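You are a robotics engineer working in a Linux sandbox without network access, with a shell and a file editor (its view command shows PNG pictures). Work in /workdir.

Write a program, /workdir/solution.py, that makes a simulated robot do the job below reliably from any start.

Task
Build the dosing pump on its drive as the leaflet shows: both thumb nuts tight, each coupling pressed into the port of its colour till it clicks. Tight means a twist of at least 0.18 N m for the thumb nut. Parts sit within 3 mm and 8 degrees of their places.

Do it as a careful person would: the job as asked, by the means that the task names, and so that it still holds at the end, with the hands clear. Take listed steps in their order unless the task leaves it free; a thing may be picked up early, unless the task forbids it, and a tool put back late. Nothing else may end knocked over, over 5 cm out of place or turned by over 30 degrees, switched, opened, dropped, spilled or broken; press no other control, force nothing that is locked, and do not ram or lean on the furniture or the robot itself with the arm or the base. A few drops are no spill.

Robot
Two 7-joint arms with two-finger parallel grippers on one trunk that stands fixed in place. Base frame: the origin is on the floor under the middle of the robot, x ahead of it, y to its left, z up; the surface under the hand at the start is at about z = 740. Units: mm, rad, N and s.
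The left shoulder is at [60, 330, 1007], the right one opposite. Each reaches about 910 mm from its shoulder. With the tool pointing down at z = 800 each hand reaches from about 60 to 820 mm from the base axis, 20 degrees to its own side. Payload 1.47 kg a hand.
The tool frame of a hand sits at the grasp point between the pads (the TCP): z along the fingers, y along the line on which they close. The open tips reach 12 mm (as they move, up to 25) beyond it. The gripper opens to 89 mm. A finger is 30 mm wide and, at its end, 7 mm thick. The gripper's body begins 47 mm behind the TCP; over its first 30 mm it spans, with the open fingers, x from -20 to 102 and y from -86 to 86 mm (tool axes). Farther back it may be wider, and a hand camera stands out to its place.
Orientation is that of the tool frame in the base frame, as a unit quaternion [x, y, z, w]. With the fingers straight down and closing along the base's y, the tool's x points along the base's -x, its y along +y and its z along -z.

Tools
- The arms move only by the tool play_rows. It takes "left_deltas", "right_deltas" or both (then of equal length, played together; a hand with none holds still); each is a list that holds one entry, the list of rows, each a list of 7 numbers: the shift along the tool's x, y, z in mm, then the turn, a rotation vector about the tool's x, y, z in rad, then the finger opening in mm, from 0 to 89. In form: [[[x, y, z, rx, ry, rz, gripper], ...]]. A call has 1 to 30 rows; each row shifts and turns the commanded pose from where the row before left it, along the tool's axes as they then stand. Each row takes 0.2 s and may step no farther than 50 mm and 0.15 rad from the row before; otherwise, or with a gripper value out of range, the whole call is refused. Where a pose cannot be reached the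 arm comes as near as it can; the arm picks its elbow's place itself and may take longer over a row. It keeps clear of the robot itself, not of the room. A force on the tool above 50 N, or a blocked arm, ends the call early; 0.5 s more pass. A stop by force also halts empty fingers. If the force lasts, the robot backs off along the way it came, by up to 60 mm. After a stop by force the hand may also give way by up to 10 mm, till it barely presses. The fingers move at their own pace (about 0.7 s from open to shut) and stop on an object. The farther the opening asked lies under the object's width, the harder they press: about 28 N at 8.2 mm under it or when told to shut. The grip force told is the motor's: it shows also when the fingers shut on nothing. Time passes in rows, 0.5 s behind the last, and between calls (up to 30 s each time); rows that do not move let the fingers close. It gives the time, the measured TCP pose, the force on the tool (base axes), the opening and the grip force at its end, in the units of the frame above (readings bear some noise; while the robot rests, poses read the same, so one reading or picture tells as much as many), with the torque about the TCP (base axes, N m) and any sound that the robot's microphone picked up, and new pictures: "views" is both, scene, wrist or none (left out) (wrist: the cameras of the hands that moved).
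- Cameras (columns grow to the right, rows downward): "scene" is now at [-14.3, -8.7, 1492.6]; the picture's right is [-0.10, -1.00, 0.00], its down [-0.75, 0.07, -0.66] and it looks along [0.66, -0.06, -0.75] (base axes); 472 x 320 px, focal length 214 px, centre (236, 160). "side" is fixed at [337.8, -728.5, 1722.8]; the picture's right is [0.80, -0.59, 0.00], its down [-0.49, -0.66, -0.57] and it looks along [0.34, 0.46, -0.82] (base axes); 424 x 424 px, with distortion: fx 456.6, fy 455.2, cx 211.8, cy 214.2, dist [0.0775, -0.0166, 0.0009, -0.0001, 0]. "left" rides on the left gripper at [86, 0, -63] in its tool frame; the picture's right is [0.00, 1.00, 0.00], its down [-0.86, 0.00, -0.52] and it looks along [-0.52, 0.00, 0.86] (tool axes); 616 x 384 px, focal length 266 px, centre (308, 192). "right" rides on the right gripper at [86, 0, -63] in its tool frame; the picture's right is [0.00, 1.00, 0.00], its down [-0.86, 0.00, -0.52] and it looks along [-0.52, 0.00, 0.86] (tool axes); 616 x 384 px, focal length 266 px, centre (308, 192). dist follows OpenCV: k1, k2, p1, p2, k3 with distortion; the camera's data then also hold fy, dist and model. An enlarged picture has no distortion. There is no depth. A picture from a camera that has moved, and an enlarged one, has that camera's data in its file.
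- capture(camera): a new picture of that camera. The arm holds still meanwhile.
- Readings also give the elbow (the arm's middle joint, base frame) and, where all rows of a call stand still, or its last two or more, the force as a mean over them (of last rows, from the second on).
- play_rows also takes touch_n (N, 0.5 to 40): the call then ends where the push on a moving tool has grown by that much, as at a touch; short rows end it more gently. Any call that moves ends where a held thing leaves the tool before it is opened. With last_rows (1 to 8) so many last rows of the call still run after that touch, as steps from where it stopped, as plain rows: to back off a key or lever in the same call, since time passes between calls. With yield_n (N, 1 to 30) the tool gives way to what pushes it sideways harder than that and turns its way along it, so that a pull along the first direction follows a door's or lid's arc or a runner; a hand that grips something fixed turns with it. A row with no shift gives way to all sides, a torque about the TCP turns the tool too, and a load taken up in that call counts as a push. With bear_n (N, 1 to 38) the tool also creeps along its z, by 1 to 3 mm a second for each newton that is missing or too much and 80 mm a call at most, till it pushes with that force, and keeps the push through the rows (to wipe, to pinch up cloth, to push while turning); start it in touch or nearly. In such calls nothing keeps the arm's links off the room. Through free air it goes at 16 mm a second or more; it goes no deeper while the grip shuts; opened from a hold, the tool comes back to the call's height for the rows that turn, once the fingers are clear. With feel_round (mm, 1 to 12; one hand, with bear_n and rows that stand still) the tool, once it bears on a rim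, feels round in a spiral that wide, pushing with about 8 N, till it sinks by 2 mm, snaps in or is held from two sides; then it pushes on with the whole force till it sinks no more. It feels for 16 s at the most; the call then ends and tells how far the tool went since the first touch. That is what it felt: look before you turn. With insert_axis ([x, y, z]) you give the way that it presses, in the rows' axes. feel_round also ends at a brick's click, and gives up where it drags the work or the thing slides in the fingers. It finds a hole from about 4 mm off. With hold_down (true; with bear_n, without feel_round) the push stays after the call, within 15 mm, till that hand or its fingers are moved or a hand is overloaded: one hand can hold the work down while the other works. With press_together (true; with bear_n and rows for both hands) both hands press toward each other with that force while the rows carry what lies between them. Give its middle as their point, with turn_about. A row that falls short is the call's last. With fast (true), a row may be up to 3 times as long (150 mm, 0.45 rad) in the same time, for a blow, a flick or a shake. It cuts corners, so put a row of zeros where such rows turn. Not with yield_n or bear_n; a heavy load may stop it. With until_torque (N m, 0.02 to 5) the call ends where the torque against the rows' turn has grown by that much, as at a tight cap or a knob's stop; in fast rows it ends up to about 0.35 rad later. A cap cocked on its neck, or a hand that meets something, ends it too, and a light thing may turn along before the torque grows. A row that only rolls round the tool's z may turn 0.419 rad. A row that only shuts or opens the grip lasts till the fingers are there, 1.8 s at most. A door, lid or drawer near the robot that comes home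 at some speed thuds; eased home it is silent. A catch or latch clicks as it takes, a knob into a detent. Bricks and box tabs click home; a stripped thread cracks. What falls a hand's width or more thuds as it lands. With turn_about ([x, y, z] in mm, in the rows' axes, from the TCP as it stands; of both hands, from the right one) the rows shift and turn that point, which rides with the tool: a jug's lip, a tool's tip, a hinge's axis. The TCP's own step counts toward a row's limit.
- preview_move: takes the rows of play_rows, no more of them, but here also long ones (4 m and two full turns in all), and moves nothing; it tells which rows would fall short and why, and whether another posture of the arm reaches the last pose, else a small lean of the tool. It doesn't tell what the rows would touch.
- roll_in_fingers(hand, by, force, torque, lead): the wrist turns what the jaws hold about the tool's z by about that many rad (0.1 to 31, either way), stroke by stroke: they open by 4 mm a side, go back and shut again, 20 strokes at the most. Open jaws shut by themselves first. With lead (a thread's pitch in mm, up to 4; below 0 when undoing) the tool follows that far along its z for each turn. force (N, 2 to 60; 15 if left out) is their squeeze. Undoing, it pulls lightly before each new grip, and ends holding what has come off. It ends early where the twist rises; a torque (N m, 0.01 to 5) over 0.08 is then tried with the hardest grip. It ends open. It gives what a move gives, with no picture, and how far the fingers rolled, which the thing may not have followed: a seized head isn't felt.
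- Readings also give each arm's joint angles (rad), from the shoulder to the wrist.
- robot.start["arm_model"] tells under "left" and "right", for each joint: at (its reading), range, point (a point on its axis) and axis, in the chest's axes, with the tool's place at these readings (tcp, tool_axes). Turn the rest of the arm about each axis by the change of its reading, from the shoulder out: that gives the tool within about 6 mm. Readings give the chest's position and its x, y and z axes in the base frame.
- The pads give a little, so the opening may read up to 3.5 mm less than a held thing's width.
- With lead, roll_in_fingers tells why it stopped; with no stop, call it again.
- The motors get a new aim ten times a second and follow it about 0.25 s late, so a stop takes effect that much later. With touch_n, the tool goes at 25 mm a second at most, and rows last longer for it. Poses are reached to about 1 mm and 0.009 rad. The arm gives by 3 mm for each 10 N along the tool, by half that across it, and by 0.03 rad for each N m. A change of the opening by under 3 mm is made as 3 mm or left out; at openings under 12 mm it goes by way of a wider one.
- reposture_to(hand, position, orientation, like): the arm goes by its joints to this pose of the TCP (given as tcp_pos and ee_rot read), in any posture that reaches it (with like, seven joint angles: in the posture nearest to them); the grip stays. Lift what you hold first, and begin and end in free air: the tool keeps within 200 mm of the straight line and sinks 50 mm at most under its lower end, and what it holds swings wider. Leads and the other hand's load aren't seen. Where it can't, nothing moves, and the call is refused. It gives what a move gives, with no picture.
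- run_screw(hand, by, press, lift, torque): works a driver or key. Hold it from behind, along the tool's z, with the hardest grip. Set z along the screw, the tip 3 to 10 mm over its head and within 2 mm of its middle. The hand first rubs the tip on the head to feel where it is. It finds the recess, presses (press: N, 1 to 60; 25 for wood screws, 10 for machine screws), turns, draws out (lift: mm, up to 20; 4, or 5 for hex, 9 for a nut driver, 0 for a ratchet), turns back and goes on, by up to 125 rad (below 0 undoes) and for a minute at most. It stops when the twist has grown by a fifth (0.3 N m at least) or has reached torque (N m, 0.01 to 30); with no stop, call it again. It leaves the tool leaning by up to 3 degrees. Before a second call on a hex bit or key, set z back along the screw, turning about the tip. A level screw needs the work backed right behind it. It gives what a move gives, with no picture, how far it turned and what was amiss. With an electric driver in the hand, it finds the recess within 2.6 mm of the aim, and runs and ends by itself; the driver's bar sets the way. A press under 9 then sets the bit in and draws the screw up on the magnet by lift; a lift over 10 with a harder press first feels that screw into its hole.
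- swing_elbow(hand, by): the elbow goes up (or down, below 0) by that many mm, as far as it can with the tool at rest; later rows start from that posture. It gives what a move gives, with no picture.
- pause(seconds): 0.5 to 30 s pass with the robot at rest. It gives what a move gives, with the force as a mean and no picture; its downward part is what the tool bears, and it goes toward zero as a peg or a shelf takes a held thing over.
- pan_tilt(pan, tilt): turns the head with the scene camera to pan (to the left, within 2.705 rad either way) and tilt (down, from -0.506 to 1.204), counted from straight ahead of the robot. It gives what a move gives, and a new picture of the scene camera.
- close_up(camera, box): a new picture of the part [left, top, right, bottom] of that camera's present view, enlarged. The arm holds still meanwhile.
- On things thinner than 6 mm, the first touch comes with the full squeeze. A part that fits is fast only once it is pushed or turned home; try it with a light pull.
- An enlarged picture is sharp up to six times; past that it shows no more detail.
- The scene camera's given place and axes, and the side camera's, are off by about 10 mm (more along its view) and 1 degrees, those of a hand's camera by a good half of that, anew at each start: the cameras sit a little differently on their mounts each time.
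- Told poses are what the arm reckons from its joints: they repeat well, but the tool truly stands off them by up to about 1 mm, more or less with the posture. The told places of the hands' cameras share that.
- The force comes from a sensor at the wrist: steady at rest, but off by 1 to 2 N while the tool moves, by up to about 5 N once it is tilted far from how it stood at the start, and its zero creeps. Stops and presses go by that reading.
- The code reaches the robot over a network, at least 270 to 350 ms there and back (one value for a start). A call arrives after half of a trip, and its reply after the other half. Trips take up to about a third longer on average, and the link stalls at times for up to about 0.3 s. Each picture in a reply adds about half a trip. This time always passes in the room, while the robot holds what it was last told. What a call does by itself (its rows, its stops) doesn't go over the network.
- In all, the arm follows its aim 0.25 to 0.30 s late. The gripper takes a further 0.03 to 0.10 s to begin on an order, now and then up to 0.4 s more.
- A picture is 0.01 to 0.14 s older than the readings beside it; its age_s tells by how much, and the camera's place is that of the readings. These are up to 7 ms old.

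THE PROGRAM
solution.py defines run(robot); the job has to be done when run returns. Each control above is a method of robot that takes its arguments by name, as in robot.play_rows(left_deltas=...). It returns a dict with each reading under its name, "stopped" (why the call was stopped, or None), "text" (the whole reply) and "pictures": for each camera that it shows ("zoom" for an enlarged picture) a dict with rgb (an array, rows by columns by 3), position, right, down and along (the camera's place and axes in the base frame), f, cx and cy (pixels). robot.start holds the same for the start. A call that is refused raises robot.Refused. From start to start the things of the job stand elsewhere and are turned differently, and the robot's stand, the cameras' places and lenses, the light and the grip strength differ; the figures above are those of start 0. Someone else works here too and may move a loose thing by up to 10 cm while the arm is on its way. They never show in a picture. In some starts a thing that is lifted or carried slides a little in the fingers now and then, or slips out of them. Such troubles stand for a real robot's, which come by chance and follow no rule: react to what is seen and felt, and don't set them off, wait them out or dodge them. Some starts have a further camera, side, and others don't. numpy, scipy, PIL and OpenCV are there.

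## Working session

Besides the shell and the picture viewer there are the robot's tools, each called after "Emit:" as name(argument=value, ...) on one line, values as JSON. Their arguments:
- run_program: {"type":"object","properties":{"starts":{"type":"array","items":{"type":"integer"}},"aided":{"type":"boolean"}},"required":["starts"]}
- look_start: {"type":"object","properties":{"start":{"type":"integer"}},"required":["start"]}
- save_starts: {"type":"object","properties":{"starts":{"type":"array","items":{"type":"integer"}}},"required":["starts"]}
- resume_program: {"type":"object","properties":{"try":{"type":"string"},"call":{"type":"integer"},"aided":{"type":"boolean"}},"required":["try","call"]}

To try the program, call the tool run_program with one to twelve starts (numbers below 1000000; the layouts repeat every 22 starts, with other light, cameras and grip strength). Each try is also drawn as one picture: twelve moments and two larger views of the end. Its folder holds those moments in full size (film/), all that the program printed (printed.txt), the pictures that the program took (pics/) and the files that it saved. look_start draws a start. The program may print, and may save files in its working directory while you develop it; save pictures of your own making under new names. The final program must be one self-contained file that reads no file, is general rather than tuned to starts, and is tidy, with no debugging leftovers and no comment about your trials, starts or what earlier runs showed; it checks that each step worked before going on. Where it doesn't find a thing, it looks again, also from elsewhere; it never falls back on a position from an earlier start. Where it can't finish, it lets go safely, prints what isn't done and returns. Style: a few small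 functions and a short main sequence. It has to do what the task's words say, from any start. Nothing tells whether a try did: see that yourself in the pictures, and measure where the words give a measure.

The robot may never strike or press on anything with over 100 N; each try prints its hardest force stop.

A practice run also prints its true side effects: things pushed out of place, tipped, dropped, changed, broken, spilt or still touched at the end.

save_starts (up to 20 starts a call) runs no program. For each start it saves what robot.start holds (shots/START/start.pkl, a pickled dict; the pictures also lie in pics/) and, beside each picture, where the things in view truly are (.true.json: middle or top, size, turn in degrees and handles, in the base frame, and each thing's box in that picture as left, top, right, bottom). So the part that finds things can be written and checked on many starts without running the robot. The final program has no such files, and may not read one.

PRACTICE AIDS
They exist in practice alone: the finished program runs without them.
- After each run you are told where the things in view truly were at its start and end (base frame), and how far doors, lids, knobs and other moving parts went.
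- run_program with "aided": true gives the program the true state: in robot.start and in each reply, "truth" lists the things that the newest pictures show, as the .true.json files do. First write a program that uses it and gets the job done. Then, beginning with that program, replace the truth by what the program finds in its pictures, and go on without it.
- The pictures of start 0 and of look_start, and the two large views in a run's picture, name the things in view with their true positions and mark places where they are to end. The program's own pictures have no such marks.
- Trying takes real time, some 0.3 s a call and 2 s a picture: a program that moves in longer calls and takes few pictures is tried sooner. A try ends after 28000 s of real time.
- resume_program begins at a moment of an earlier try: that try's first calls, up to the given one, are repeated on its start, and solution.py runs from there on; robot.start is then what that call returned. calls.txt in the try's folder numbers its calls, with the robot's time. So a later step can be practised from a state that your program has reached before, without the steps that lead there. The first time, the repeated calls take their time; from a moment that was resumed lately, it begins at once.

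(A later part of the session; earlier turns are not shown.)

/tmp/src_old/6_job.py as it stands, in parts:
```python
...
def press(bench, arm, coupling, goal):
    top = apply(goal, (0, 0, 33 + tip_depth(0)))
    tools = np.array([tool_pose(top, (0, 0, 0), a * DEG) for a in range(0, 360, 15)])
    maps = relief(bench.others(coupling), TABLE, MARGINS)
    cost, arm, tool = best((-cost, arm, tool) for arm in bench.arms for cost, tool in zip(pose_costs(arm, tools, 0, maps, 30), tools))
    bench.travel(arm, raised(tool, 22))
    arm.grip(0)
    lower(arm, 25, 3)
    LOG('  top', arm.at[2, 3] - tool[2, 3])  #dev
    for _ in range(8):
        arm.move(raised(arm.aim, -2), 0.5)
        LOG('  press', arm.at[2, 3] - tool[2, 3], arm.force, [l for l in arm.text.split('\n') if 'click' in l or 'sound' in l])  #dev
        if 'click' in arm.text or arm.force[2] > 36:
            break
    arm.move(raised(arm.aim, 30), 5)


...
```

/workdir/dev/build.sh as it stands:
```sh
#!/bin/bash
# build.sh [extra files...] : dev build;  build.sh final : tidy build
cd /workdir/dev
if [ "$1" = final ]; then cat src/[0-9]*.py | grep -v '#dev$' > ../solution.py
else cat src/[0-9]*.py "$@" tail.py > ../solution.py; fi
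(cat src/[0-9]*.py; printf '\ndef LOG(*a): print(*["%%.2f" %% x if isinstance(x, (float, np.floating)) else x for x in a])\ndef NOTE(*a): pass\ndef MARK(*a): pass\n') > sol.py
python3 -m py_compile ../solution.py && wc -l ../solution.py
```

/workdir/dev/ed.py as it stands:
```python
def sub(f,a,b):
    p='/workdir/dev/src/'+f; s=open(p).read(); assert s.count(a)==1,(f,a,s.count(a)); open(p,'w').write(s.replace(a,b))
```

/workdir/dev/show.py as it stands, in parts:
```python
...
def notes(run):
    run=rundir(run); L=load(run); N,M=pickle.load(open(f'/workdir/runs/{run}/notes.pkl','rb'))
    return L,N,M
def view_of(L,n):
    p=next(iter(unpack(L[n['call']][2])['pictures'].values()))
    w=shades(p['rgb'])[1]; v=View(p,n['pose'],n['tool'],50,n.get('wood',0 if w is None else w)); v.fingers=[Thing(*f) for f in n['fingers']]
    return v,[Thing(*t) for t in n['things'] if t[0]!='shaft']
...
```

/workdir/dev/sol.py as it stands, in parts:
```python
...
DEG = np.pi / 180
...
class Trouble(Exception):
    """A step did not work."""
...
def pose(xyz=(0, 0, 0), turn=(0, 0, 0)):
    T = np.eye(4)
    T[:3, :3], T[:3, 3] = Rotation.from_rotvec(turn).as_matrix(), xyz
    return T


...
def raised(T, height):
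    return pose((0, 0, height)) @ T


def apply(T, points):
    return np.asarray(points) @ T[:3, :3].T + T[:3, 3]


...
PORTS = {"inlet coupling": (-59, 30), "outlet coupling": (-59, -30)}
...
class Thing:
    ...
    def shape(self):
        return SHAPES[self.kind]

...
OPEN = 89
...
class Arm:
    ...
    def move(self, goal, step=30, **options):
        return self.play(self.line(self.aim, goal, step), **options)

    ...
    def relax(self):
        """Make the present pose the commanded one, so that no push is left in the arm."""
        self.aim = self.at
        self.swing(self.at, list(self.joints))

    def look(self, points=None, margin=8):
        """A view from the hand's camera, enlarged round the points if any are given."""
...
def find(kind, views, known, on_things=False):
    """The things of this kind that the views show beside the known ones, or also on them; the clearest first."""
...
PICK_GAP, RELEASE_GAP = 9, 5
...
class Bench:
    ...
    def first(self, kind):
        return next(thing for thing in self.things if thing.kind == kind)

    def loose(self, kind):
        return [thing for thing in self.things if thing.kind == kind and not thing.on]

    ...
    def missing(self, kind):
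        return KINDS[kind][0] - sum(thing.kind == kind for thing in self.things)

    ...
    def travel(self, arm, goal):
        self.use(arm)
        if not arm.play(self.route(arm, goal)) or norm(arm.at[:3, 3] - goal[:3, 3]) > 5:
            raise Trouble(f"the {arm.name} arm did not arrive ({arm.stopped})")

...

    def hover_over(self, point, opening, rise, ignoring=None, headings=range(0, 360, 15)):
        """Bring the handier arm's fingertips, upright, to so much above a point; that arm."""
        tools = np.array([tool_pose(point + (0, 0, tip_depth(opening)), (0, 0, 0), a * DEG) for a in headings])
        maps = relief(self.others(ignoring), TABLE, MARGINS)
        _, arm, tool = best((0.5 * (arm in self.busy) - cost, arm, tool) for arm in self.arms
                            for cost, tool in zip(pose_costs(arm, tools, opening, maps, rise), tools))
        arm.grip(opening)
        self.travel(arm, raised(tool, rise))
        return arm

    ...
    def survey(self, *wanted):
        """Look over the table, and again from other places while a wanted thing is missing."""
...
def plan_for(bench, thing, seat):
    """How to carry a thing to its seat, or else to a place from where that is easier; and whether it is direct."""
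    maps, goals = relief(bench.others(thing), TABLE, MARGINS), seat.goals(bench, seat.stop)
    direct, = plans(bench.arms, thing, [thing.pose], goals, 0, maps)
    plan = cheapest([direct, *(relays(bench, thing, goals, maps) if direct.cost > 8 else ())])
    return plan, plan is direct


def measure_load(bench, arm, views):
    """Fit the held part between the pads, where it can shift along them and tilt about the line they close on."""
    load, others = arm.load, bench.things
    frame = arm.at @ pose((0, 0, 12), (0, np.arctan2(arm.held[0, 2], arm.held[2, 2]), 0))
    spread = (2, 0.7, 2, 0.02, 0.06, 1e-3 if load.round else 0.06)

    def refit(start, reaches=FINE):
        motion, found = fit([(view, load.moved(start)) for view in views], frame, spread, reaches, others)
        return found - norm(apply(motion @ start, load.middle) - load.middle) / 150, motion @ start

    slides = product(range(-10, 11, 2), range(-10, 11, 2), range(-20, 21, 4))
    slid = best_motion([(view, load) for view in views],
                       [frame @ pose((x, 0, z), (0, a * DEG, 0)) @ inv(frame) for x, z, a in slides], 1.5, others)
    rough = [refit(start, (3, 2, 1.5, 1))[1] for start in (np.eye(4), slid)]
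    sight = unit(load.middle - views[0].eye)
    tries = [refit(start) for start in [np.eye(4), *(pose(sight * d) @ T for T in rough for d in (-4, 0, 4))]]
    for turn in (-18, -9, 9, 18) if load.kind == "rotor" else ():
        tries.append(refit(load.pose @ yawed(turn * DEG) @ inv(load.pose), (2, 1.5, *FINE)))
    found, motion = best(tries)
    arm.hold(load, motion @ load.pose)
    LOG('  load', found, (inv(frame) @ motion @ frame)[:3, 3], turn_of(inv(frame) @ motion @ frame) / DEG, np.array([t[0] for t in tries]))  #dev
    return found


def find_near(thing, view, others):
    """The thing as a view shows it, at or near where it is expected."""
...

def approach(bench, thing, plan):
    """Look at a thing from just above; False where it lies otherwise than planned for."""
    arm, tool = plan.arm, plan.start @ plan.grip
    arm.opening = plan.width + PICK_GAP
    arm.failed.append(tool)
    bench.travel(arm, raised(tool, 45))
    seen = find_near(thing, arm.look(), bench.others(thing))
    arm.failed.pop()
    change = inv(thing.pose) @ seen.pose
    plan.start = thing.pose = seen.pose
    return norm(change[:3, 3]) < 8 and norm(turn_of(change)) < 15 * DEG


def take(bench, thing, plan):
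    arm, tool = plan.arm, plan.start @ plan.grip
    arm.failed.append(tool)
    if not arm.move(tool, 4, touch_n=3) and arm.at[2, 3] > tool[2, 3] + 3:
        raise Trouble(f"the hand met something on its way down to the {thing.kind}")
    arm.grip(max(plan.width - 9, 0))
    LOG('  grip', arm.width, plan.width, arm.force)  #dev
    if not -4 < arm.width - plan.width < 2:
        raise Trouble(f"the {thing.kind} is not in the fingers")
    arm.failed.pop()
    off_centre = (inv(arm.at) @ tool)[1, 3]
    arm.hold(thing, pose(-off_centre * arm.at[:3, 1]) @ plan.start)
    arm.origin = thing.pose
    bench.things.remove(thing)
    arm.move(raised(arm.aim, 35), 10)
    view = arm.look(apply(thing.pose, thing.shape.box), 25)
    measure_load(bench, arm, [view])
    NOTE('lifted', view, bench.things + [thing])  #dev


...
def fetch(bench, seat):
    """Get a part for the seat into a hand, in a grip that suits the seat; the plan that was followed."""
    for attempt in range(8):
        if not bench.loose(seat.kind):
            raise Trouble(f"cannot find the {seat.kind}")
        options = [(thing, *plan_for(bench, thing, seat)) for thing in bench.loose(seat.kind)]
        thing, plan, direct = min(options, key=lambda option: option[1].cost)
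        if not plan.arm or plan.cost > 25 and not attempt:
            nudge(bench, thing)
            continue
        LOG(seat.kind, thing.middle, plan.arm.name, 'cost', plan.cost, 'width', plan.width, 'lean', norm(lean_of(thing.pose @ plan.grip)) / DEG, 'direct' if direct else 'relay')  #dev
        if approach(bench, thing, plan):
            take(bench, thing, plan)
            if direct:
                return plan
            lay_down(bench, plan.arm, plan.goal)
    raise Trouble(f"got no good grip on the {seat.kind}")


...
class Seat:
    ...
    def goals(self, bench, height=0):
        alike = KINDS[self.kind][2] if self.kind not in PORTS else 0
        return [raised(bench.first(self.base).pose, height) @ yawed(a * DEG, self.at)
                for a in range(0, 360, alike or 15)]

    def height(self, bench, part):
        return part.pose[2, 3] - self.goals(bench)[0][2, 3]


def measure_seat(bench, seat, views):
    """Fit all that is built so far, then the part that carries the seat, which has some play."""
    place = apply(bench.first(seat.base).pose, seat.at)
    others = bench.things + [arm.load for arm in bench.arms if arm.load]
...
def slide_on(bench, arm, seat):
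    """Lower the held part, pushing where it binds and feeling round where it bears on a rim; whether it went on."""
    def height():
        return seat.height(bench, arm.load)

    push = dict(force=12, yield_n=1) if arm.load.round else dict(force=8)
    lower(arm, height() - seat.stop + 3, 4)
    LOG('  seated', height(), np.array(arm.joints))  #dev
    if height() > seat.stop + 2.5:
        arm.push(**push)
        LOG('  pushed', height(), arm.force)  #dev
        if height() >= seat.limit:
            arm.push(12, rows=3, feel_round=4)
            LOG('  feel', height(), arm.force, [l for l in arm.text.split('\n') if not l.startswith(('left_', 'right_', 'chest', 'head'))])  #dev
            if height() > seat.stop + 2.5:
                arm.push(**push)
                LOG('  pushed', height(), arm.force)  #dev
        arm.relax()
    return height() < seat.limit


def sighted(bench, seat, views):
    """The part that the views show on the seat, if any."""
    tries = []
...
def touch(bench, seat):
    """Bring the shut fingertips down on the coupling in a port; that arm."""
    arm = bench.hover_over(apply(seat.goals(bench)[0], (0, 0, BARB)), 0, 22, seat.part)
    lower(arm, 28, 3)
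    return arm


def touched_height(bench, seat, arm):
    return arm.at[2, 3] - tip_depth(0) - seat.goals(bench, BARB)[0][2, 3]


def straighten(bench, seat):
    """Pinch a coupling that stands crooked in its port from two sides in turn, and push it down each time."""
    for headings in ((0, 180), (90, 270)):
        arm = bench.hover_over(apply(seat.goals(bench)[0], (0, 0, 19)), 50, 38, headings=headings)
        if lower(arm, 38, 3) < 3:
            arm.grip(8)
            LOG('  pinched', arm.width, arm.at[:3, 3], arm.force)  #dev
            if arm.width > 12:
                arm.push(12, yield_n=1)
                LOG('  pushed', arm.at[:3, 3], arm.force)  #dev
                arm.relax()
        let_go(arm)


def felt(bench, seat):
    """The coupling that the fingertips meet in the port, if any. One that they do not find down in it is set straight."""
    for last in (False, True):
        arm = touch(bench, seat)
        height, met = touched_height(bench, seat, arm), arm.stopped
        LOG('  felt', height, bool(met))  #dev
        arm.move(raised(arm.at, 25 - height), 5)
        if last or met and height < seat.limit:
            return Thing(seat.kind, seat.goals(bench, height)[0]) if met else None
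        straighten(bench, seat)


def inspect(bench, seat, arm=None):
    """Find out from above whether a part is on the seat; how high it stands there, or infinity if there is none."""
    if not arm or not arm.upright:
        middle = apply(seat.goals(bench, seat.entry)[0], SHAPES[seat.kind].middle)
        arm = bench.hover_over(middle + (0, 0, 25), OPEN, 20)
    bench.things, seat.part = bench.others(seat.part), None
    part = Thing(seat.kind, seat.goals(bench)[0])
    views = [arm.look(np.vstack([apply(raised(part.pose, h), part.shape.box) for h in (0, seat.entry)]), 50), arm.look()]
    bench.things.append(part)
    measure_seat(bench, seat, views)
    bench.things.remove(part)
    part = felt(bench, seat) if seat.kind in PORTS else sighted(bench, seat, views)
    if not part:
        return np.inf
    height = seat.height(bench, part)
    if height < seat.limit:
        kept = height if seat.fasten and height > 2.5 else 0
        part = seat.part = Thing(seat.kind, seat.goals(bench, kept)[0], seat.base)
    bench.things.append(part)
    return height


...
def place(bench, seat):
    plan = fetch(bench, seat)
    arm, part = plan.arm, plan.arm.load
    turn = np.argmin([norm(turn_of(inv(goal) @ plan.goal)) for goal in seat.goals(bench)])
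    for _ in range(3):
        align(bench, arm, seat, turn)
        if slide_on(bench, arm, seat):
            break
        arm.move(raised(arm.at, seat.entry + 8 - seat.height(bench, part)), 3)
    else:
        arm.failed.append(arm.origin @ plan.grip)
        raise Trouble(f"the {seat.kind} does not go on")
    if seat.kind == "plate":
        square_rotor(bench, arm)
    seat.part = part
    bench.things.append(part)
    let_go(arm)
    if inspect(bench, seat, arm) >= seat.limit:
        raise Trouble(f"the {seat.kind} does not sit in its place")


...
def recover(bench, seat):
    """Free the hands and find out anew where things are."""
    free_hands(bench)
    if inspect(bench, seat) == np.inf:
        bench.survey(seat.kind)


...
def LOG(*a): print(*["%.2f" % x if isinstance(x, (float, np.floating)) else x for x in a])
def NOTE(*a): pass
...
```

View /tmp/s.png

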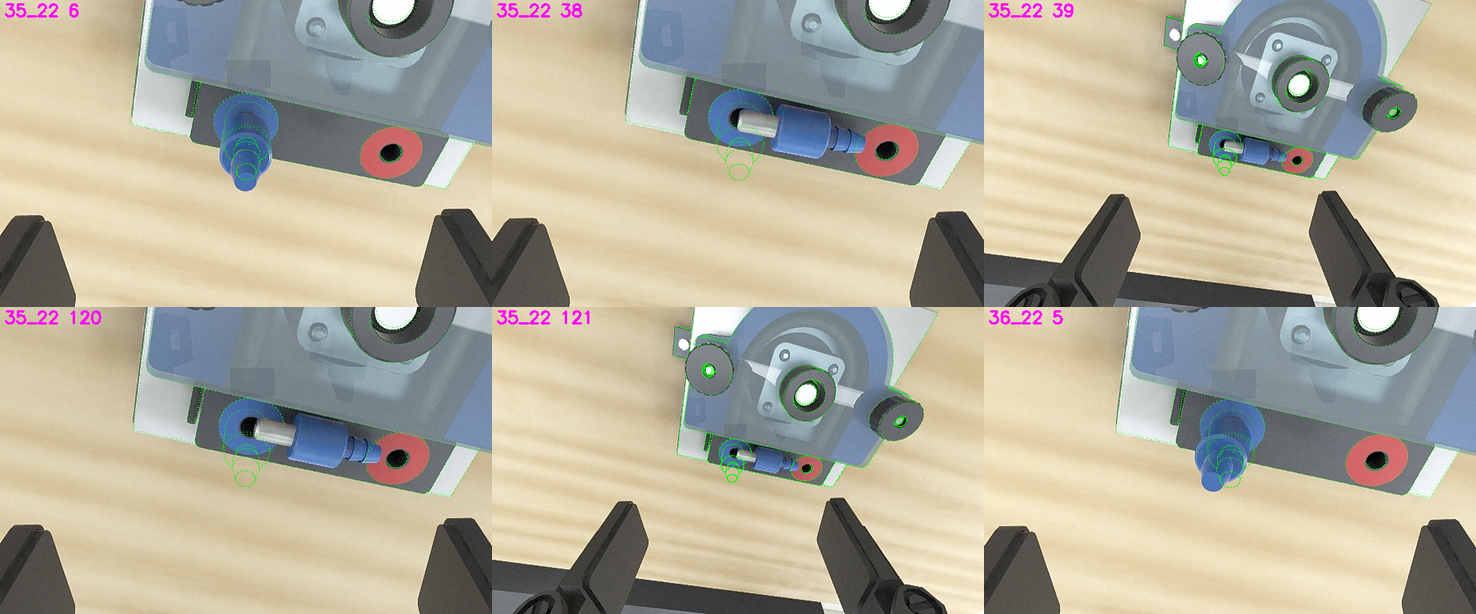

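```bash
cd /workdir/dev; cat > /tmp/e4.py <<'EOF'
from ed import sub
s = open('src/6_job.py').read()
a, b = s.index('def straighten('), s.index('def inspect(')
s = s[:a] + '''def felt(bench, seat):
    """The coupling that the fingertips meet in the port, if any."""
    arm = touch(bench, seat)
    height, met = touched_height(bench, seat, arm), arm.stopped
    LOG('  felt', height, bool(met))  #dev
    arm.move(raised(arm.at, 25 - height), 5)
    return Thing(seat.kind, seat.goals(bench, height)[0]) if met else None


''' + s[b:]
open('src/6_job.py', 'w').write(s)
sub('6_job.py', '''opening, rise, ignoring=None, headings=range(0, 360, 15)):''', '''opening, rise, ignoring=None):''')
sub('6_job.py', '''a * DEG) for a in headings])''', '''a * DEG) for a in range(0, 360, 15)])''')
sub('6_job.py', '''        return part.pose[2, 3] - self.goals(bench)[0][2, 3]
''', '''        return part.pose[2, 3] - self.goals(bench)[0][2, 3]

    def bears(self, bench, thing):
        """Whether a thing is this seat's part and stands on it, well or badly."""
        return thing.kind == self.kind and not thing.lying and norm((thing.pose - self.goals(bench)[0])[:2, 3]) < 6
''')
sub('6_job.py', '''    bench.things, seat.part = bench.others(seat.part), None
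''', '''    bench.things, seat.part = [thing for thing in bench.things if not seat.bears(bench, thing)], None
''')
sub('6_job.py', '''    seat.part = part
    bench.things.append(part)
''', '''    bench.things.append(part)
''')
sub('6_job.py', '''def approach(bench, thing, plan):
    """Look at a thing from just above; False where it lies otherwise than planned for."""
    arm, tool = plan.arm, plan.start @ plan.grip
    arm.opening = plan.width + PICK_GAP
    arm.failed.append(tool)
    bench.travel(arm, raised(tool, 45))
    seen = find_near(thing, arm.look(), bench.others(thing))
''', '''def approach(bench, thing, plan, stuck):
    """Look at a thing from just above, unless it is known to be stuck on its seat; False where it lies otherwise."""
    arm, tool = plan.arm, plan.start @ plan.grip
    arm.opening = plan.width + PICK_GAP * (3 if stuck and thing.kind in PORTS else 1)
    arm.failed.append(tool)
    bench.travel(arm, raised(tool, 45))
    seen = thing if stuck else find_near(thing, arm.look(), bench.others(thing))
''')
sub('6_job.py', '''        if not bench.loose(seat.kind):
            raise Trouble(f"cannot find the {seat.kind}")
        options = [(thing, *plan_for(bench, thing, seat)) for thing in bench.loose(seat.kind)]
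        thing, plan, direct = min(options, key=lambda option: option[1].cost)
        if not plan.arm or plan.cost > 25 and not attempt:
''', '''        stuck = [thing for thing in bench.loose(seat.kind) if seat.bears(bench, thing)]
        options = [(thing, *plan_for(bench, thing, seat)) for thing in stuck or bench.loose(seat.kind)]
        if not options:
            raise Trouble(f"cannot find the {seat.kind}")
        thing, plan, direct = min(options, key=lambda option: option[1].cost)
        if not plan.arm or plan.cost > 25 and not attempt and not stuck:
''')
sub('6_job.py', 'if approach(bench, thing, plan):', 'if approach(bench, thing, plan, stuck):')
sub('6_job.py', '''def measure_load(bench, arm, views):
    """Fit the held part between the pads, where it can shift along them and tilt about the line they close on."""
    load, others = arm.load, bench.things
''', '''def measure_load(bench, arm, views=None):
    """Fit the held part between the pads, where it can shift along them and tilt about the line they close on."""
    load, others = arm.load, bench.things
    views = views or [arm.look(apply(load.pose, load.shape.box), 25)]
''')
sub('6_job.py', '''    LOG('  load', found,''', '''    NOTE('lifted', views[0], others + [load])  #dev
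    LOG('  load', found,''')
sub('6_job.py', '''    view = arm.look(apply(thing.pose, thing.shape.box), 25)
    measure_load(bench, arm, [view])
    NOTE('lifted', view, bench.things + [thing])  #dev
''', '''    measure_load(bench, arm)
''')
sub('6_job.py', '''        arm.relax()
    return height() < seat.limit
''', '''        arm.relax()
        if seat.kind in PORTS:
            measure_load(bench, arm)
            LOG('  again', height())  #dev
    return height() < seat.limit
''')
sub('6_job.py', '''    if inspect(bench, seat) == np.inf:
        bench.survey(seat.kind)
''', '''    if inspect(bench, seat) < np.inf:
        return
    if bench.missing(seat.kind):
        arm = bench.hover_over(apply(bench.first("drive").pose, (-20, 0, 130)), OPEN, 20)
        view = arm.look()  #dev
        fallen = find(seat.kind, [arm.look()], bench.things, on_things=True)[:1]
        bench.things += fallen
        NOTE('fallen', view, bench.things)  #dev
        if fallen:
            return
    bench.survey(seat.kind)
''')
EOF
PYTHONPATH=. python3 /tmp/e4.py && ./build.sh
cat > /tmp/q.py <<'EOF'
import sys; sys.path.insert(0,'/workdir/dev')
from show import *
import sol
L,N,M=notes('35_22')
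for n in N:
    if n['tag']=='seat' and n['call'] in (38,39,120,121):
        v,things=view_of(L,n); print(n['call']); find('inlet coupling',[v],[t for t in things if t.kind!='inlet coupling'],True)
EOF
OMP_NUM_THREADS=1 python3 /tmp/q.py
```

```text
1513 ../solution.py
38
  find inlet coupling [(0.64, [605.0, -152.0, 825.0], 0), (0.53, [633.0, -200.0, 834.0], 0), (0.51, [634.0, -100.0, 834.0], 0)]
39
  find inlet coupling [(0.67, [604.0, -152.0, 825.0], 0), (0.5, [634.0, -99.0, 834.0], 0), (0.45, [680.0, -113.0, 834.0], 0)]
120
  find inlet coupling [(1.12, [606.0, -154.0, 826.0], 0), (0.59, [633.0, -100.0, 834.0], 0), (0.48, [607.0, -128.0, 826.0], 0), (0.46, [632.0, -201.0, 834.0], 0)]
121
  find inlet coupling [(0.69, [604.0, -166.0, 825.0], 0), (0.54, [607.0, -129.0, 826.0], 0), (0.52, [633.0, -99.0, 834.0], 0)]
```

```bash
cd /workdir; wc -l dev/src/*; cat dev/src/6_job.py
```

```text
  246 dev/src/1_geometry.py
  148 dev/src/2_vision.py
  165 dev/src/3_arm.py
  142 dev/src/4_find.py
  162 dev/src/5_plan.py
  589 dev/src/6_job.py
 1452 total


# ---------------------------------------------------------------- the bench

TRIES = 8
LOOKOUTS = {"left": [(560, 240), (790, 260), (770, 0), (540, 0)],
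            "right": [(560, -470), (790, -490), (770, -240), (540, -240)]}


def levelled(motion, about):
    """A small motion without its tilt; the given point goes where it went."""
    return yawed(turn_of(motion)[2], apply(motion, about)) @ pose(-about)


class Bench:
    """The two arms and what is known of the things in front of them, but for those that they hold."""

    def __init__(self, robot):
        self.arms = [Arm(robot, name) for name in LOOKOUTS]
        self.things, self.busy = [], set(self.arms)

    def first(self, kind):
        return next(thing for thing in self.things if thing.kind == kind)

    def loose(self, kind):
        return [thing for thing in self.things if thing.kind == kind and not thing.on]

    def others(self, thing):
        return [other for other in self.things if other is not thing]

    def missing(self, kind):
        return KINDS[kind][0] - sum(thing.kind == kind for thing in self.things)

    def group(self, kind):
        """The thing of this kind and all that is built on it."""
        return [self.first(kind)] + [part for thing in self.things if thing.on == kind
                                     for part in ([thing] if thing.round else self.group(thing.kind))]

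    def route(self, arm, goal):
        """A low way to the goal that keeps the hand and its load over everything."""
        top = relief(self.things, TABLE + 25, [12])
        points = hand_points(arm.opening)
        if arm.load:
            points = np.vstack([points, apply(arm.held, arm.load.shape.points[::5])])
        routes = []
        for back, lean in product((0, 70, 140), (1, 0)):
            via = [tool_pose(T[:3, 3] - (back, 0, 0), lean * lean_of(T), sum(arm.twist(T))) for T in (arm.aim, goal)]
            stops = [arm.aim, *via, goal]
            path = np.array([T for a, b in zip(stops, stops[1:]) for T in arm.line(a, b, 20)])
            need = maximum_filter1d(np.maximum(overlaps(path, points, top)[0] + 10, 0), 3)
            path[:, 2, 3] += np.minimum(np.maximum.accumulate(need), np.maximum.accumulate(need[::-1])[::-1])
            strain = np.minimum(arm.strain(path), 30)
            routes.append((-need.max() / 20 - len(path) / 10 - strain.max() - (strain == 30).sum(), path))
        stops = [arm.aim, *best(routes)[1], goal]
        return [T for a, b in zip(stops, stops[1:]) for T in arm.line(a, b, 45)]

    def park(self, arms):
        for arm in [arm for arm in arms if arm in self.busy]:
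            rest = tool_pose((540, 540 * arm.side, TABLE + 190), (0, 0, 0), 0)
            if arm.at[2, 3] < rest[2, 3]:
                arm.play(self.route(arm, rest))
            arm.swing(rest)
            self.busy.remove(arm)

    def use(self, arm):
        self.park([other for other in self.arms if other is not arm])
        self.busy.add(arm)

    def travel(self, arm, goal):
        self.use(arm)
        if not arm.play(self.route(arm, goal)) or norm(arm.at[:3, 3] - goal[:3, 3]) > 5:
            raise Trouble(f"the {arm.name} arm did not arrive ({arm.stopped})")

    def look_down(self, arm, x, y):
        self.use(arm)
        arm.swing(pose((x, y, TABLE + 380)) @ yawed(-np.pi / 2) @ DOWN @ inv(arm.mount))
        if not arm.calibrated:
            arm.calibrate()
        elif arm.opening != OPEN:
            arm.grip(OPEN)
        return arm.look()

    def hover_over(self, point, opening, rise, ignoring=None):
        """Bring the handier arm's fingertips, upright, to so much above a point; that arm."""
        tools = np.array([tool_pose(point + (0, 0, tip_depth(opening)), (0, 0, 0), a * DEG) for a in range(0, 360, 15)])
        maps = relief(self.others(ignoring), TABLE, MARGINS)
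        _, arm, tool = best((0.5 * (arm in self.busy) - cost, arm, tool) for arm in self.arms
                            for cost, tool in zip(pose_costs(arm, tools, opening, maps, rise), tools))
        arm.grip(opening)
        self.travel(arm, raised(tool, rise))
        return arm

    def identify(self, views):
        """Place all that is not built in yet by what the views show."""
        self.things = [thing for thing in self.things if thing.on]
        for kind in filter(self.missing, KINDS):
            if kind == "drive":
                self.things += [replace(drive, on="table") for drive in find(kind, views, [])[:1]]
            elif self.missing("drive"):
                return
            elif kind == "leaflet":
                self.things.append(replace(find_leaflet(views, self.first("drive")), on="table"))
            else:
                self.things += find(kind, views, self.things)[:self.missing(kind)]

    def survey(self, *wanted):
        """Look over the table, and again from other places while a wanted thing is missing."""
        for shift in ((0, 0), (-90, 110), (-40, -110)):
            views = [self.look_down(arm, *np.add(place, shift)) for arm in self.arms for place in LOOKOUTS[arm.name]]
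            self.identify(views)
            for kind in filter(self.missing, wanted) if self.things else ():
                self.things += find(kind, views, self.things, on_things=True)[:self.missing(kind)]
            for v in views: NOTE('survey', v, self.things)  #dev
            if not any(map(self.missing, wanted)):
                break
        self.park(self.arms)


# ---------------------------------------------------------------- fetching a part

def clearings(bench, thing, rest):
    """Poses in which a thing can be laid that way on the bare table in front of the drive."""
    top, = relief(bench.others(thing), TABLE, [int(norm(np.ptp(thing.shape.box, axis=0)) / 2) + 25])
    middle = bench.first("drive").pose[1, 3] / 2
    spots = [np.array([x, middle + y, TABLE]) for x in (480, 440, 400) for y in (0, -70, 70, -140, 140, -210, 210)]
    spots = [spot for spot in spots if top[cells(spot)] <= TABLE][:3]
    rest = pose(-apply(rest, thing.shape.middle) * (1, 1, 0)) @ rest
    return [yawed(a * DEG, spot) @ rest for spot in spots for a in range(0, 360, 30)]


def relays(bench, thing, goals, maps):
    """Plans to lay a thing somewhere else, or another way up, from where it is easier to build in."""
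    usual, *unusual = resting(thing.kind)
    stops = clearings(bench, thing, usual)
    if not stops:
        return []
    onward = np.array([plan.cost + 3 for plan in plans(bench.arms, Thing(thing.kind, stops[0]), stops, goals, 0, maps)])
    if thing.pose[2, 2] < -0.5:
        stops, onward = clearings(bench, thing, unusual[0]), 0
    found = plans(bench.arms, thing, [thing.pose], stops, onward, maps)
    for drop in (3, 6) if thing.pose[2, 2] < usual[2, 2] - 0.5 else ():
        found += plans(bench.arms, thing, [thing.pose], raised(np.array(stops), drop), onward + drop, maps)
    return found


def plan_for(bench, thing, seat):
    """How to carry a thing to its seat, or else to a place from where that is easier; and whether it is direct."""
    maps, goals = relief(bench.others(thing), TABLE, MARGINS), seat.goals(bench, seat.stop)
    direct, = plans(bench.arms, thing, [thing.pose], goals, 0, maps)
    plan = cheapest([direct, *(relays(bench, thing, goals, maps) if direct.cost > 8 else ())])
    return plan, plan is direct


def measure_load(bench, arm, views=None):
    """Fit the held part between the pads, where it can shift along them and tilt about the line they close on."""
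    load, others = arm.load, bench.things
    views = views or [arm.look(apply(load.pose, load.shape.box), 25)]
    frame = arm.at @ pose((0, 0, 12), (0, np.arctan2(arm.held[0, 2], arm.held[2, 2]), 0))
    spread = (2, 0.7, 2, 0.02, 0.06, 1e-3 if load.round else 0.06)

    def refit(start, reaches=FINE):
        motion, found = fit([(view, load.moved(start)) for view in views], frame, spread, reaches, others)
        return found - norm(apply(motion @ start, load.middle) - load.middle) / 150, motion @ start

    slides = product(range(-10, 11, 2), range(-10, 11, 2), range(-20, 21, 4))
    slid = best_motion([(view, load) for view in views],
                       [frame @ pose((x, 0, z), (0, a * DEG, 0)) @ inv(frame) for x, z, a in slides], 1.5, others)
    rough = [refit(start, (3, 2, 1.5, 1))[1] for start in (np.eye(4), slid)]
    sight = unit(load.middle - views[0].eye)
    tries = [refit(start) for start in [np.eye(4), *(pose(sight * d) @ T for T in rough for d in (-4, 0, 4))]]
    for turn in (-18, -9, 9, 18) if load.kind == "rotor" else ():
        tries.append(refit(load.pose @ yawed(turn * DEG) @ inv(load.pose), (2, 1.5, *FINE)))
    found, motion = best(tries)
    arm.hold(load, motion @ load.pose)
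    NOTE('lifted', views[0], others + [load])  #dev
    LOG('  load', found, (inv(frame) @ motion @ frame)[:3, 3], turn_of(inv(frame) @ motion @ frame) / DEG, np.array([t[0] for t in tries]))  #dev
    return found


def find_near(thing, view, others):
    """The thing as a view shows it, at or near where it is expected."""
    on_things = thing.middle[2] > TABLE + 16
    score, seen = rate(thing, [view], [unexplained(view, others, thing.kind if on_things else None)], others)
    LOG('  seen', score, seen.middle, seen.middle - thing.middle)  #dev
    NOTE('hover', view, [seen] + others)  #dev
    found = [seen] if score > SURE else find(thing.kind, [view], others, on_things)
    if not found:
        raise Trouble(f"the {thing.kind} is not where it was")
    return min(found, key=lambda other: norm(other.middle - thing.middle))


def approach(bench, thing, plan, stuck):
    """Look at a thing from just above, unless it is known to be stuck on its seat; False where it lies otherwise."""
    arm, tool = plan.arm, plan.start @ plan.grip
    arm.opening = plan.width + PICK_GAP * (3 if stuck and thing.kind in PORTS else 1)
    arm.failed.append(tool)
    bench.travel(arm, raised(tool, 45))
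    seen = thing if stuck else find_near(thing, arm.look(), bench.others(thing))
    arm.failed.pop()
    change = inv(thing.pose) @ seen.pose
    plan.start = thing.pose = seen.pose
    return norm(change[:3, 3]) < 8 and norm(turn_of(change)) < 15 * DEG


def take(bench, thing, plan):
    arm, tool = plan.arm, plan.start @ plan.grip
    arm.failed.append(tool)
    if not arm.move(tool, 4, touch_n=3) and arm.at[2, 3] > tool[2, 3] + 3:
        raise Trouble(f"the hand met something on its way down to the {thing.kind}")
    arm.grip(max(plan.width - 9, 0))
    LOG('  grip', arm.width, plan.width, arm.force)  #dev
    if not -4 < arm.width - plan.width < 2:
        raise Trouble(f"the {thing.kind} is not in the fingers")
    arm.failed.pop()
    off_centre = (inv(arm.at) @ tool)[1, 3]
    arm.hold(thing, pose(-off_centre * arm.at[:3, 1]) @ plan.start)
    arm.origin = thing.pose
    bench.things.remove(thing)
    arm.move(raised(arm.aim, 35), 10)
    measure_load(bench, arm)


def lower(arm, depth, force):
    """Go down under guard; how much of the way is left."""
    goal = raised(arm.aim, -depth)
    arm.move(goal, 1.5, touch_n=force)
    LOG('  lower', depth, 'left', arm.at[2, 3] - goal[2, 3], arm.force, bool(arm.stopped))  #dev
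    return arm.at[2, 3] - goal[2, 3]


def let_go(arm):
    """Open the fingers and lift them clear, going on where they brush something."""
    arm.load, arm.aim, clear = None, arm.at, raised(arm.at, 45)
    arm.grip(min(arm.width + RELEASE_GAP + 1, OPEN))
    for force in (4, 6, 10, 20):
        if arm.move(clear, 4, touch_n=force):
            break
        LOG('  BRUSHED', arm.at[:3, 3] - clear[:3, 3], arm.force)  #dev


def lay_down(bench, arm, goal):
    bench.travel(arm, raised(goal, 12) @ inv(arm.held))
    lower(arm, 15, 2)
    arm.load.pose = raised(goal, min(0, TABLE - apply(goal, arm.load.shape.points)[:, 2].min()))
    bench.things.append(arm.load)
    let_go(arm)


def nudge(bench, thing):
    """Push a thing that lies too close to others for the fingers into the open."""
    ways = list(nudges(bench.arms, thing, bench.others(thing)))
    if not ways:
        raise Trouble(f"no hand gets at the {thing.kind}")
    _, arm, tool, shift = best(ways)
    LOG('nudge', thing.kind, thing.middle, _, shift)  #dev
    arm.grip(0)
    bench.travel(arm, raised(tool, 45))
    NOTE('nudge', arm.look(), bench.things)  #dev
    if lower(arm, 45, 3) > 3:
        arm.failed.append(tool)
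        raise Trouble(f"the hand met something on its way down beside the {thing.kind}")
    if not arm.move(pose(shift) @ tool, 3, touch_n=5):
        arm.failed.append(tool)
    thing.pose = pose((arm.at - tool)[:3, 3] - 8 * unit(shift)) @ thing.pose
    arm.move(pose(-5 * unit(shift)) @ arm.at, 3)
    arm.move(raised(arm.aim, 70), 10)
    arm.grip(OPEN)
    view = arm.look()
    thing.pose = find_near(thing, view, bench.others(thing)).pose
    NOTE('nudge', view, bench.things)  #dev


def fetch(bench, seat):
    """Get a part for the seat into a hand, in a grip that suits the seat; the plan that was followed."""
    for attempt in range(8):
        stuck = [thing for thing in bench.loose(seat.kind) if seat.bears(bench, thing)]
        options = [(thing, *plan_for(bench, thing, seat)) for thing in stuck or bench.loose(seat.kind)]
        if not options:
            raise Trouble(f"cannot find the {seat.kind}")
        thing, plan, direct = min(options, key=lambda option: option[1].cost)
        if not plan.arm or plan.cost > 25 and not attempt and not stuck:
            nudge(bench, thing)
            continue
        LOG(seat.kind, thing.middle, plan.arm.name, 'cost', plan.cost, 'width', plan.width, 'lean', norm(lean_of(thing.pose @ plan.grip)) / DEG, 'direct' if direct else 'relay')  #dev
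        if approach(bench, thing, plan, stuck):
            take(bench, thing, plan)
            if direct:
                return plan
            lay_down(bench, plan.arm, plan.goal)
    raise Trouble(f"got no good grip on the {seat.kind}")


# ---------------------------------------------------------------- building a part in

@dataclass
class Seat:
    """Where a part goes on another thing.

    Above that place it begins to slide on at the height entry, comes to rest at stop until it is
    fastened, and counts as on below limit.
    """
    kind: str
    base: str
    at: tuple
    entry: float
    stop: float = 0
    limit: float = 3
    fasten: object = None
    part: Thing = None

    def goals(self, bench, height=0):
        alike = KINDS[self.kind][2] if self.kind not in PORTS else 0
        return [raised(bench.first(self.base).pose, height) @ yawed(a * DEG, self.at)
                for a in range(0, 360, alike or 15)]

    def height(self, bench, part):
        return part.pose[2, 3] - self.goals(bench)[0][2, 3]

    def bears(self, bench, thing):
        """Whether a thing is this seat's part and stands on it, well or badly."""
        return thing.kind == self.kind and not thing.lying and norm((thing.pose - self.goals(bench)[0])[:2, 3]) < 6


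def measure_seat(bench, seat, views):
    """Fit all that is built so far, then the part that carries the seat, which has some play."""
    place = apply(bench.first(seat.base).pose, seat.at)
    others = bench.things + [arm.load for arm in bench.arms if arm.load]
    stages = [("drive", place, (2, 2, 0.3, 0.01, 0.01, 0.02), (3, 2, 1.5, *FINE))]
    if seat.base in ("rotor", "cassette"):
        play = 1 if seat.base == "cassette" else 0.3
        stages += [(seat.base, bench.first(seat.base).middle, (play, play, 0.1, 1e-3, 1e-3, 0.1), (2, 1.5, *FINE))]
    for kind, about, spread, reaches in stages:
        group = bench.group(kind)
        motion, found = fit([(view, thing) for view in views for thing in group], pose(about), spread, reaches, others)
        LOG('  seat', kind, found, apply(motion, about) - about, turn_of(motion) / DEG)  #dev
        for thing in group:
            thing.pose = levelled(motion, about) @ thing.pose
        for view in views:
            view.pose = levelled(motion, about) @ inv(motion) @ view.pose
            view.eye = view.pose[:3, 3]
    for v in views: NOTE('seat', v, others)  #dev


def align(bench, arm, seat, turn):
    """Bring the held part just over its seat, by pictures that show both; a level hand sees the seat too flat."""
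    load = arm.load

    def over(gap):
        return seat.goals(bench, seat.entry + gap)[turn] @ inv(arm.held)

    bench.travel(arm, over(8))
    for _ in range(3):
        both = [apply(raised(load.pose, -h), load.shape.box) for h in (0, seat.entry + 8)]
        views = [arm.look(np.vstack(both), 30), arm.look()]
        if measure_load(bench, arm, views) < 0.2:
            raise Trouble(f"cannot make out how the {seat.kind} sits in the fingers")
        if arm.upright:
            measure_seat(bench, seat, views)
        change = inv(arm.at) @ over(8)
        LOG('  change', change[:3, 3], turn_of(change) / DEG)  #dev
        if norm(change[:3, 3]) < 4 and norm(turn_of(change)) < 4 * DEG:
            break
        arm.move(over(8), 5, touch_n=3)
    arm.move(over(2.5), 3, touch_n=3)
    LOG('  miss', over(2.5)[:3, 3] - arm.at[:3, 3], bool(arm.stopped))  #dev


def slide_on(bench, arm, seat):
    """Lower the held part, pushing where it binds and feeling round where it bears on a rim; whether it went on."""
    def height():
        return seat.height(bench, arm.load)

    push = dict(force=12, yield_n=1) if arm.load.round else dict(force=8)
    lower(arm, height() - seat.stop + 3, 4)
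    LOG('  seated', height(), np.array(arm.joints))  #dev
    if height() > seat.stop + 2.5:
        arm.push(**push)
        LOG('  pushed', height(), arm.force)  #dev
        if height() >= seat.limit:
            arm.push(12, rows=3, feel_round=4)
            LOG('  feel', height(), arm.force, [l for l in arm.text.split('\n') if not l.startswith(('left_', 'right_', 'chest', 'head'))])  #dev
            if height() > seat.stop + 2.5:
                arm.push(**push)
                LOG('  pushed', height(), arm.force)  #dev
        arm.relax()
        if seat.kind in PORTS:
            measure_load(bench, arm)
            LOG('  again', height())  #dev
    return height() < seat.limit


def sighted(bench, seat, views):
    """The part that the views show on the seat, if any."""
    tries = []
    for start in (Thing(seat.kind, seat.goals(bench, h)[0]) for h in np.arange(0, seat.entry + 3, 3)):
        spread = (0.5, 0.5, 2, 0.02, 0.02, 1e-3 if start.round else 0.03)
        motion, found = fit([(view, start) for view in views], start.pose, spread, (1.5, *FINE), bench.things)
        tries.append((found, start.moved(motion)))
    found, part = best(tries)
    LOG('  inspect', 'edges', found, 'colours', shows(views[1], part, bench.things), 'height', seat.height(bench, part))  #dev
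    for v in views: NOTE('after', v, bench.things + [part])  #dev
    return part if found * shows(views[1], part, bench.things) > 0.15 else None


def touch(bench, seat):
    """Bring the shut fingertips down on the coupling in a port; that arm."""
    arm = bench.hover_over(apply(seat.goals(bench)[0], (0, 0, BARB)), 0, 22, seat.part)
    lower(arm, 28, 3)
    return arm


def touched_height(bench, seat, arm):
    return arm.at[2, 3] - tip_depth(0) - seat.goals(bench, BARB)[0][2, 3]


def felt(bench, seat):
    """The coupling that the fingertips meet in the port, if any."""
    arm = touch(bench, seat)
    height, met = touched_height(bench, seat, arm), arm.stopped
    LOG('  felt', height, bool(met))  #dev
    arm.move(raised(arm.at, 25 - height), 5)
    return Thing(seat.kind, seat.goals(bench, height)[0]) if met else None


def inspect(bench, seat, arm=None):
    """Find out from above whether a part is on the seat; how high it stands there, or infinity if there is none."""
    if not arm or not arm.upright:
        middle = apply(seat.goals(bench, seat.entry)[0], SHAPES[seat.kind].middle)
        arm = bench.hover_over(middle + (0, 0, 25), OPEN, 20)
    bench.things, seat.part = [thing for thing in bench.things if not seat.bears(bench, thing)], None
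    part = Thing(seat.kind, seat.goals(bench)[0])
    views = [arm.look(np.vstack([apply(raised(part.pose, h), part.shape.box) for h in (0, seat.entry)]), 50), arm.look()]
    bench.things.append(part)
    measure_seat(bench, seat, views)
    bench.things.remove(part)
    part = felt(bench, seat) if seat.kind in PORTS else sighted(bench, seat, views)
    if not part:
        return np.inf
    height = seat.height(bench, part)
    if height < seat.limit:
        kept = height if seat.fasten and height > 2.5 else 0
        part = seat.part = Thing(seat.kind, seat.goals(bench, kept)[0], seat.base)
    bench.things.append(part)
    return height


def square_rotor(bench, arm):
    """The rotor has play on its shaft and may have been turned; turn it back by the held plate."""
    rotor = bench.first("rotor").pose
    turn = turn_of(inv(rotor) @ bench.first("drive").pose)[2]
    LOG('  rotor off', turn / DEG)  #dev
    if abs(turn) > 3 * DEG:
        motion = rotor @ yawed(turn) @ inv(rotor)
        arm.move(motion @ arm.aim, 1, touch_n=5)
        for thing in bench.group("rotor"):
            thing.pose = motion @ thing.pose


def place(bench, seat):
    plan = fetch(bench, seat)
    arm, part = plan.arm, plan.arm.load
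    turn = np.argmin([norm(turn_of(inv(goal) @ plan.goal)) for goal in seat.goals(bench)])
    for _ in range(3):
        align(bench, arm, seat, turn)
        if slide_on(bench, arm, seat):
            break
        arm.move(raised(arm.at, seat.entry + 8 - seat.height(bench, part)), 3)
    else:
        arm.failed.append(arm.origin @ plan.grip)
        raise Trouble(f"the {seat.kind} does not go on")
    if seat.kind == "plate":
        square_rotor(bench, arm)
    bench.things.append(part)
    let_go(arm)
    if inspect(bench, seat, arm) >= seat.limit:
        raise Trouble(f"the {seat.kind} does not sit in its place")


def tighten(bench, seat):
    """Run the nut down its stud till the twist is well over what counts as tight."""
    arm = bench.hover_over(apply(seat.part.pose, (0, 0, 5.5)), 36, 25, seat.part)
    if lower(arm, 25, 3) > 2:
        raise Trouble("the fingers do not get round the nut")
    for _ in range(5):
        arm.note(arm.robot.roll_in_fingers(hand=arm.name, by=31, lead=1, torque=0.26))
        LOG('  roll', arm.at[:3, 3], arm.force, [l for l in arm.text.split('\n') if not l.startswith(('left_', 'right_', 'chest', 'head'))])  #dev
        if arm.stopped:
            break
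    tight = "torque asked for" in (arm.stopped or "")
    arm.opening = max(arm.width, 36)
    arm.move(raised(arm.at, 30), 4, touch_n=4)
    if inspect(bench, seat, arm) > 2.5 or not tight:
        raise Trouble("the nut is not tight")


def press(bench, seat):
    """Press the coupling home with the shut fingertips, harder and harder till it clicks."""
    arm = touch(bench, seat)
    if not arm.stopped:
        raise Trouble(f"the fingertips do not meet the {seat.kind}")
    for force in (12, 19, 26, 32, 38, 38):
        arm.push(force, yield_n=1)
        clicked, height = "snap" in arm.text or "click" in arm.text, touched_height(bench, seat, arm)
        LOG('  press', height, arm.at[:3, 3], arm.force, [l for l in arm.text.split('\n') if not l.startswith(('left_', 'right_', 'chest', 'head'))])  #dev
        if clicked or height > seat.limit:
            break
    arm.relax()
    LOG('  eased', arm.at[:3, 3], arm.force)  #dev
    arm.move(raised(arm.at, 35), 5)
    if abs(height) > (4 if clicked else 2):
        raise Trouble(f"the {seat.kind} has not clicked home")


# ---------------------------------------------------------------- the job

def free_hands(bench):
    """Put back what a hand still holds, and lift the hands off the work."""
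    for arm in [arm for arm in bench.arms if arm in bench.busy]:
        NOTE('trouble', arm.look(), bench.things)  #dev
        with suppress(Trouble):
            if arm.load:
                lay_down(bench, arm, arm.origin)
        with suppress(Trouble):
            if arm.load:
                lower(arm, arm.at[2, 3] - TABLE, 2)
        let_go(arm)
        arm.move(raised(arm.aim, 50), 10)


def recover(bench, seat):
    """Free the hands and find out anew where things are."""
    free_hands(bench)
    if inspect(bench, seat) < np.inf:
        return
    if bench.missing(seat.kind):
        arm = bench.hover_over(apply(bench.first("drive").pose, (-20, 0, 130)), OPEN, 20)
        view = arm.look()  #dev
        fallen = find(seat.kind, [arm.look()], bench.things, on_things=True)[:1]
        bench.things += fallen
        NOTE('fallen', view, bench.things)  #dev
        if fallen:
            return
    bench.survey(seat.kind)


def build(bench, seat):
    """Do one step of the leaflet, with a fresh look and a new try after each trouble."""
    for attempt in range(TRIES):
        try:
            if attempt:
                recover(bench, seat)
            if not seat.part:
                place(bench, seat)
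            if seat.fasten:
                seat.fasten(bench, seat)
                seat.part.pose = seat.goals(bench)[0]
            return
        except (Trouble, bench.arms[0].robot.Refused) as trouble:
            LOG('TROUBLE', trouble)  #dev
            print(f"{seat.kind}, try {attempt + 1}: {trouble}")
    raise Trouble(f"gave up on the {seat.kind}")


def leaflet():
    return [Seat("rotor", "drive", (0, 0, DECK), 18),
            *(Seat("roller", "rotor", (*pin, 4), 22, limit=6) for pin in PINS),
            Seat("plate", "rotor", (0, 0, 21), 5),
            Seat("housing", "drive", (0, 0, DECK), 47.5),
            Seat("cassette", "drive", (0, 0, DECK), 27),
            Seat("cover", "drive", (0, 0, DECK + 27), 20.5),
            *(Seat("nut", "drive", (*stud, DECK + 32), 15.5, 6, 9, tighten) for stud in STUDS),
            *(Seat(kind, "cassette", (*port, 24), 14, 3, 9, press) for kind, port in PORTS.items())]


def run(robot):
    bench, steps = Bench(robot), leaflet()
    del steps[:SKIP]  #dev
    try:
        bench.survey(*KINDS)
        if bench.missing("drive"):
            raise Trouble("cannot find the drive")
        while steps:
            build(bench, steps[0])
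            MARK(bench, 13 - len(steps))  #dev
            steps.pop(0)
    except (Trouble, robot.Refused) as trouble:
        print(f"Stopped: {trouble}. Not done: {', '.join(seat.kind for seat in steps)}.")
        free_hands(bench)
    bench.park(bench.arms)
```

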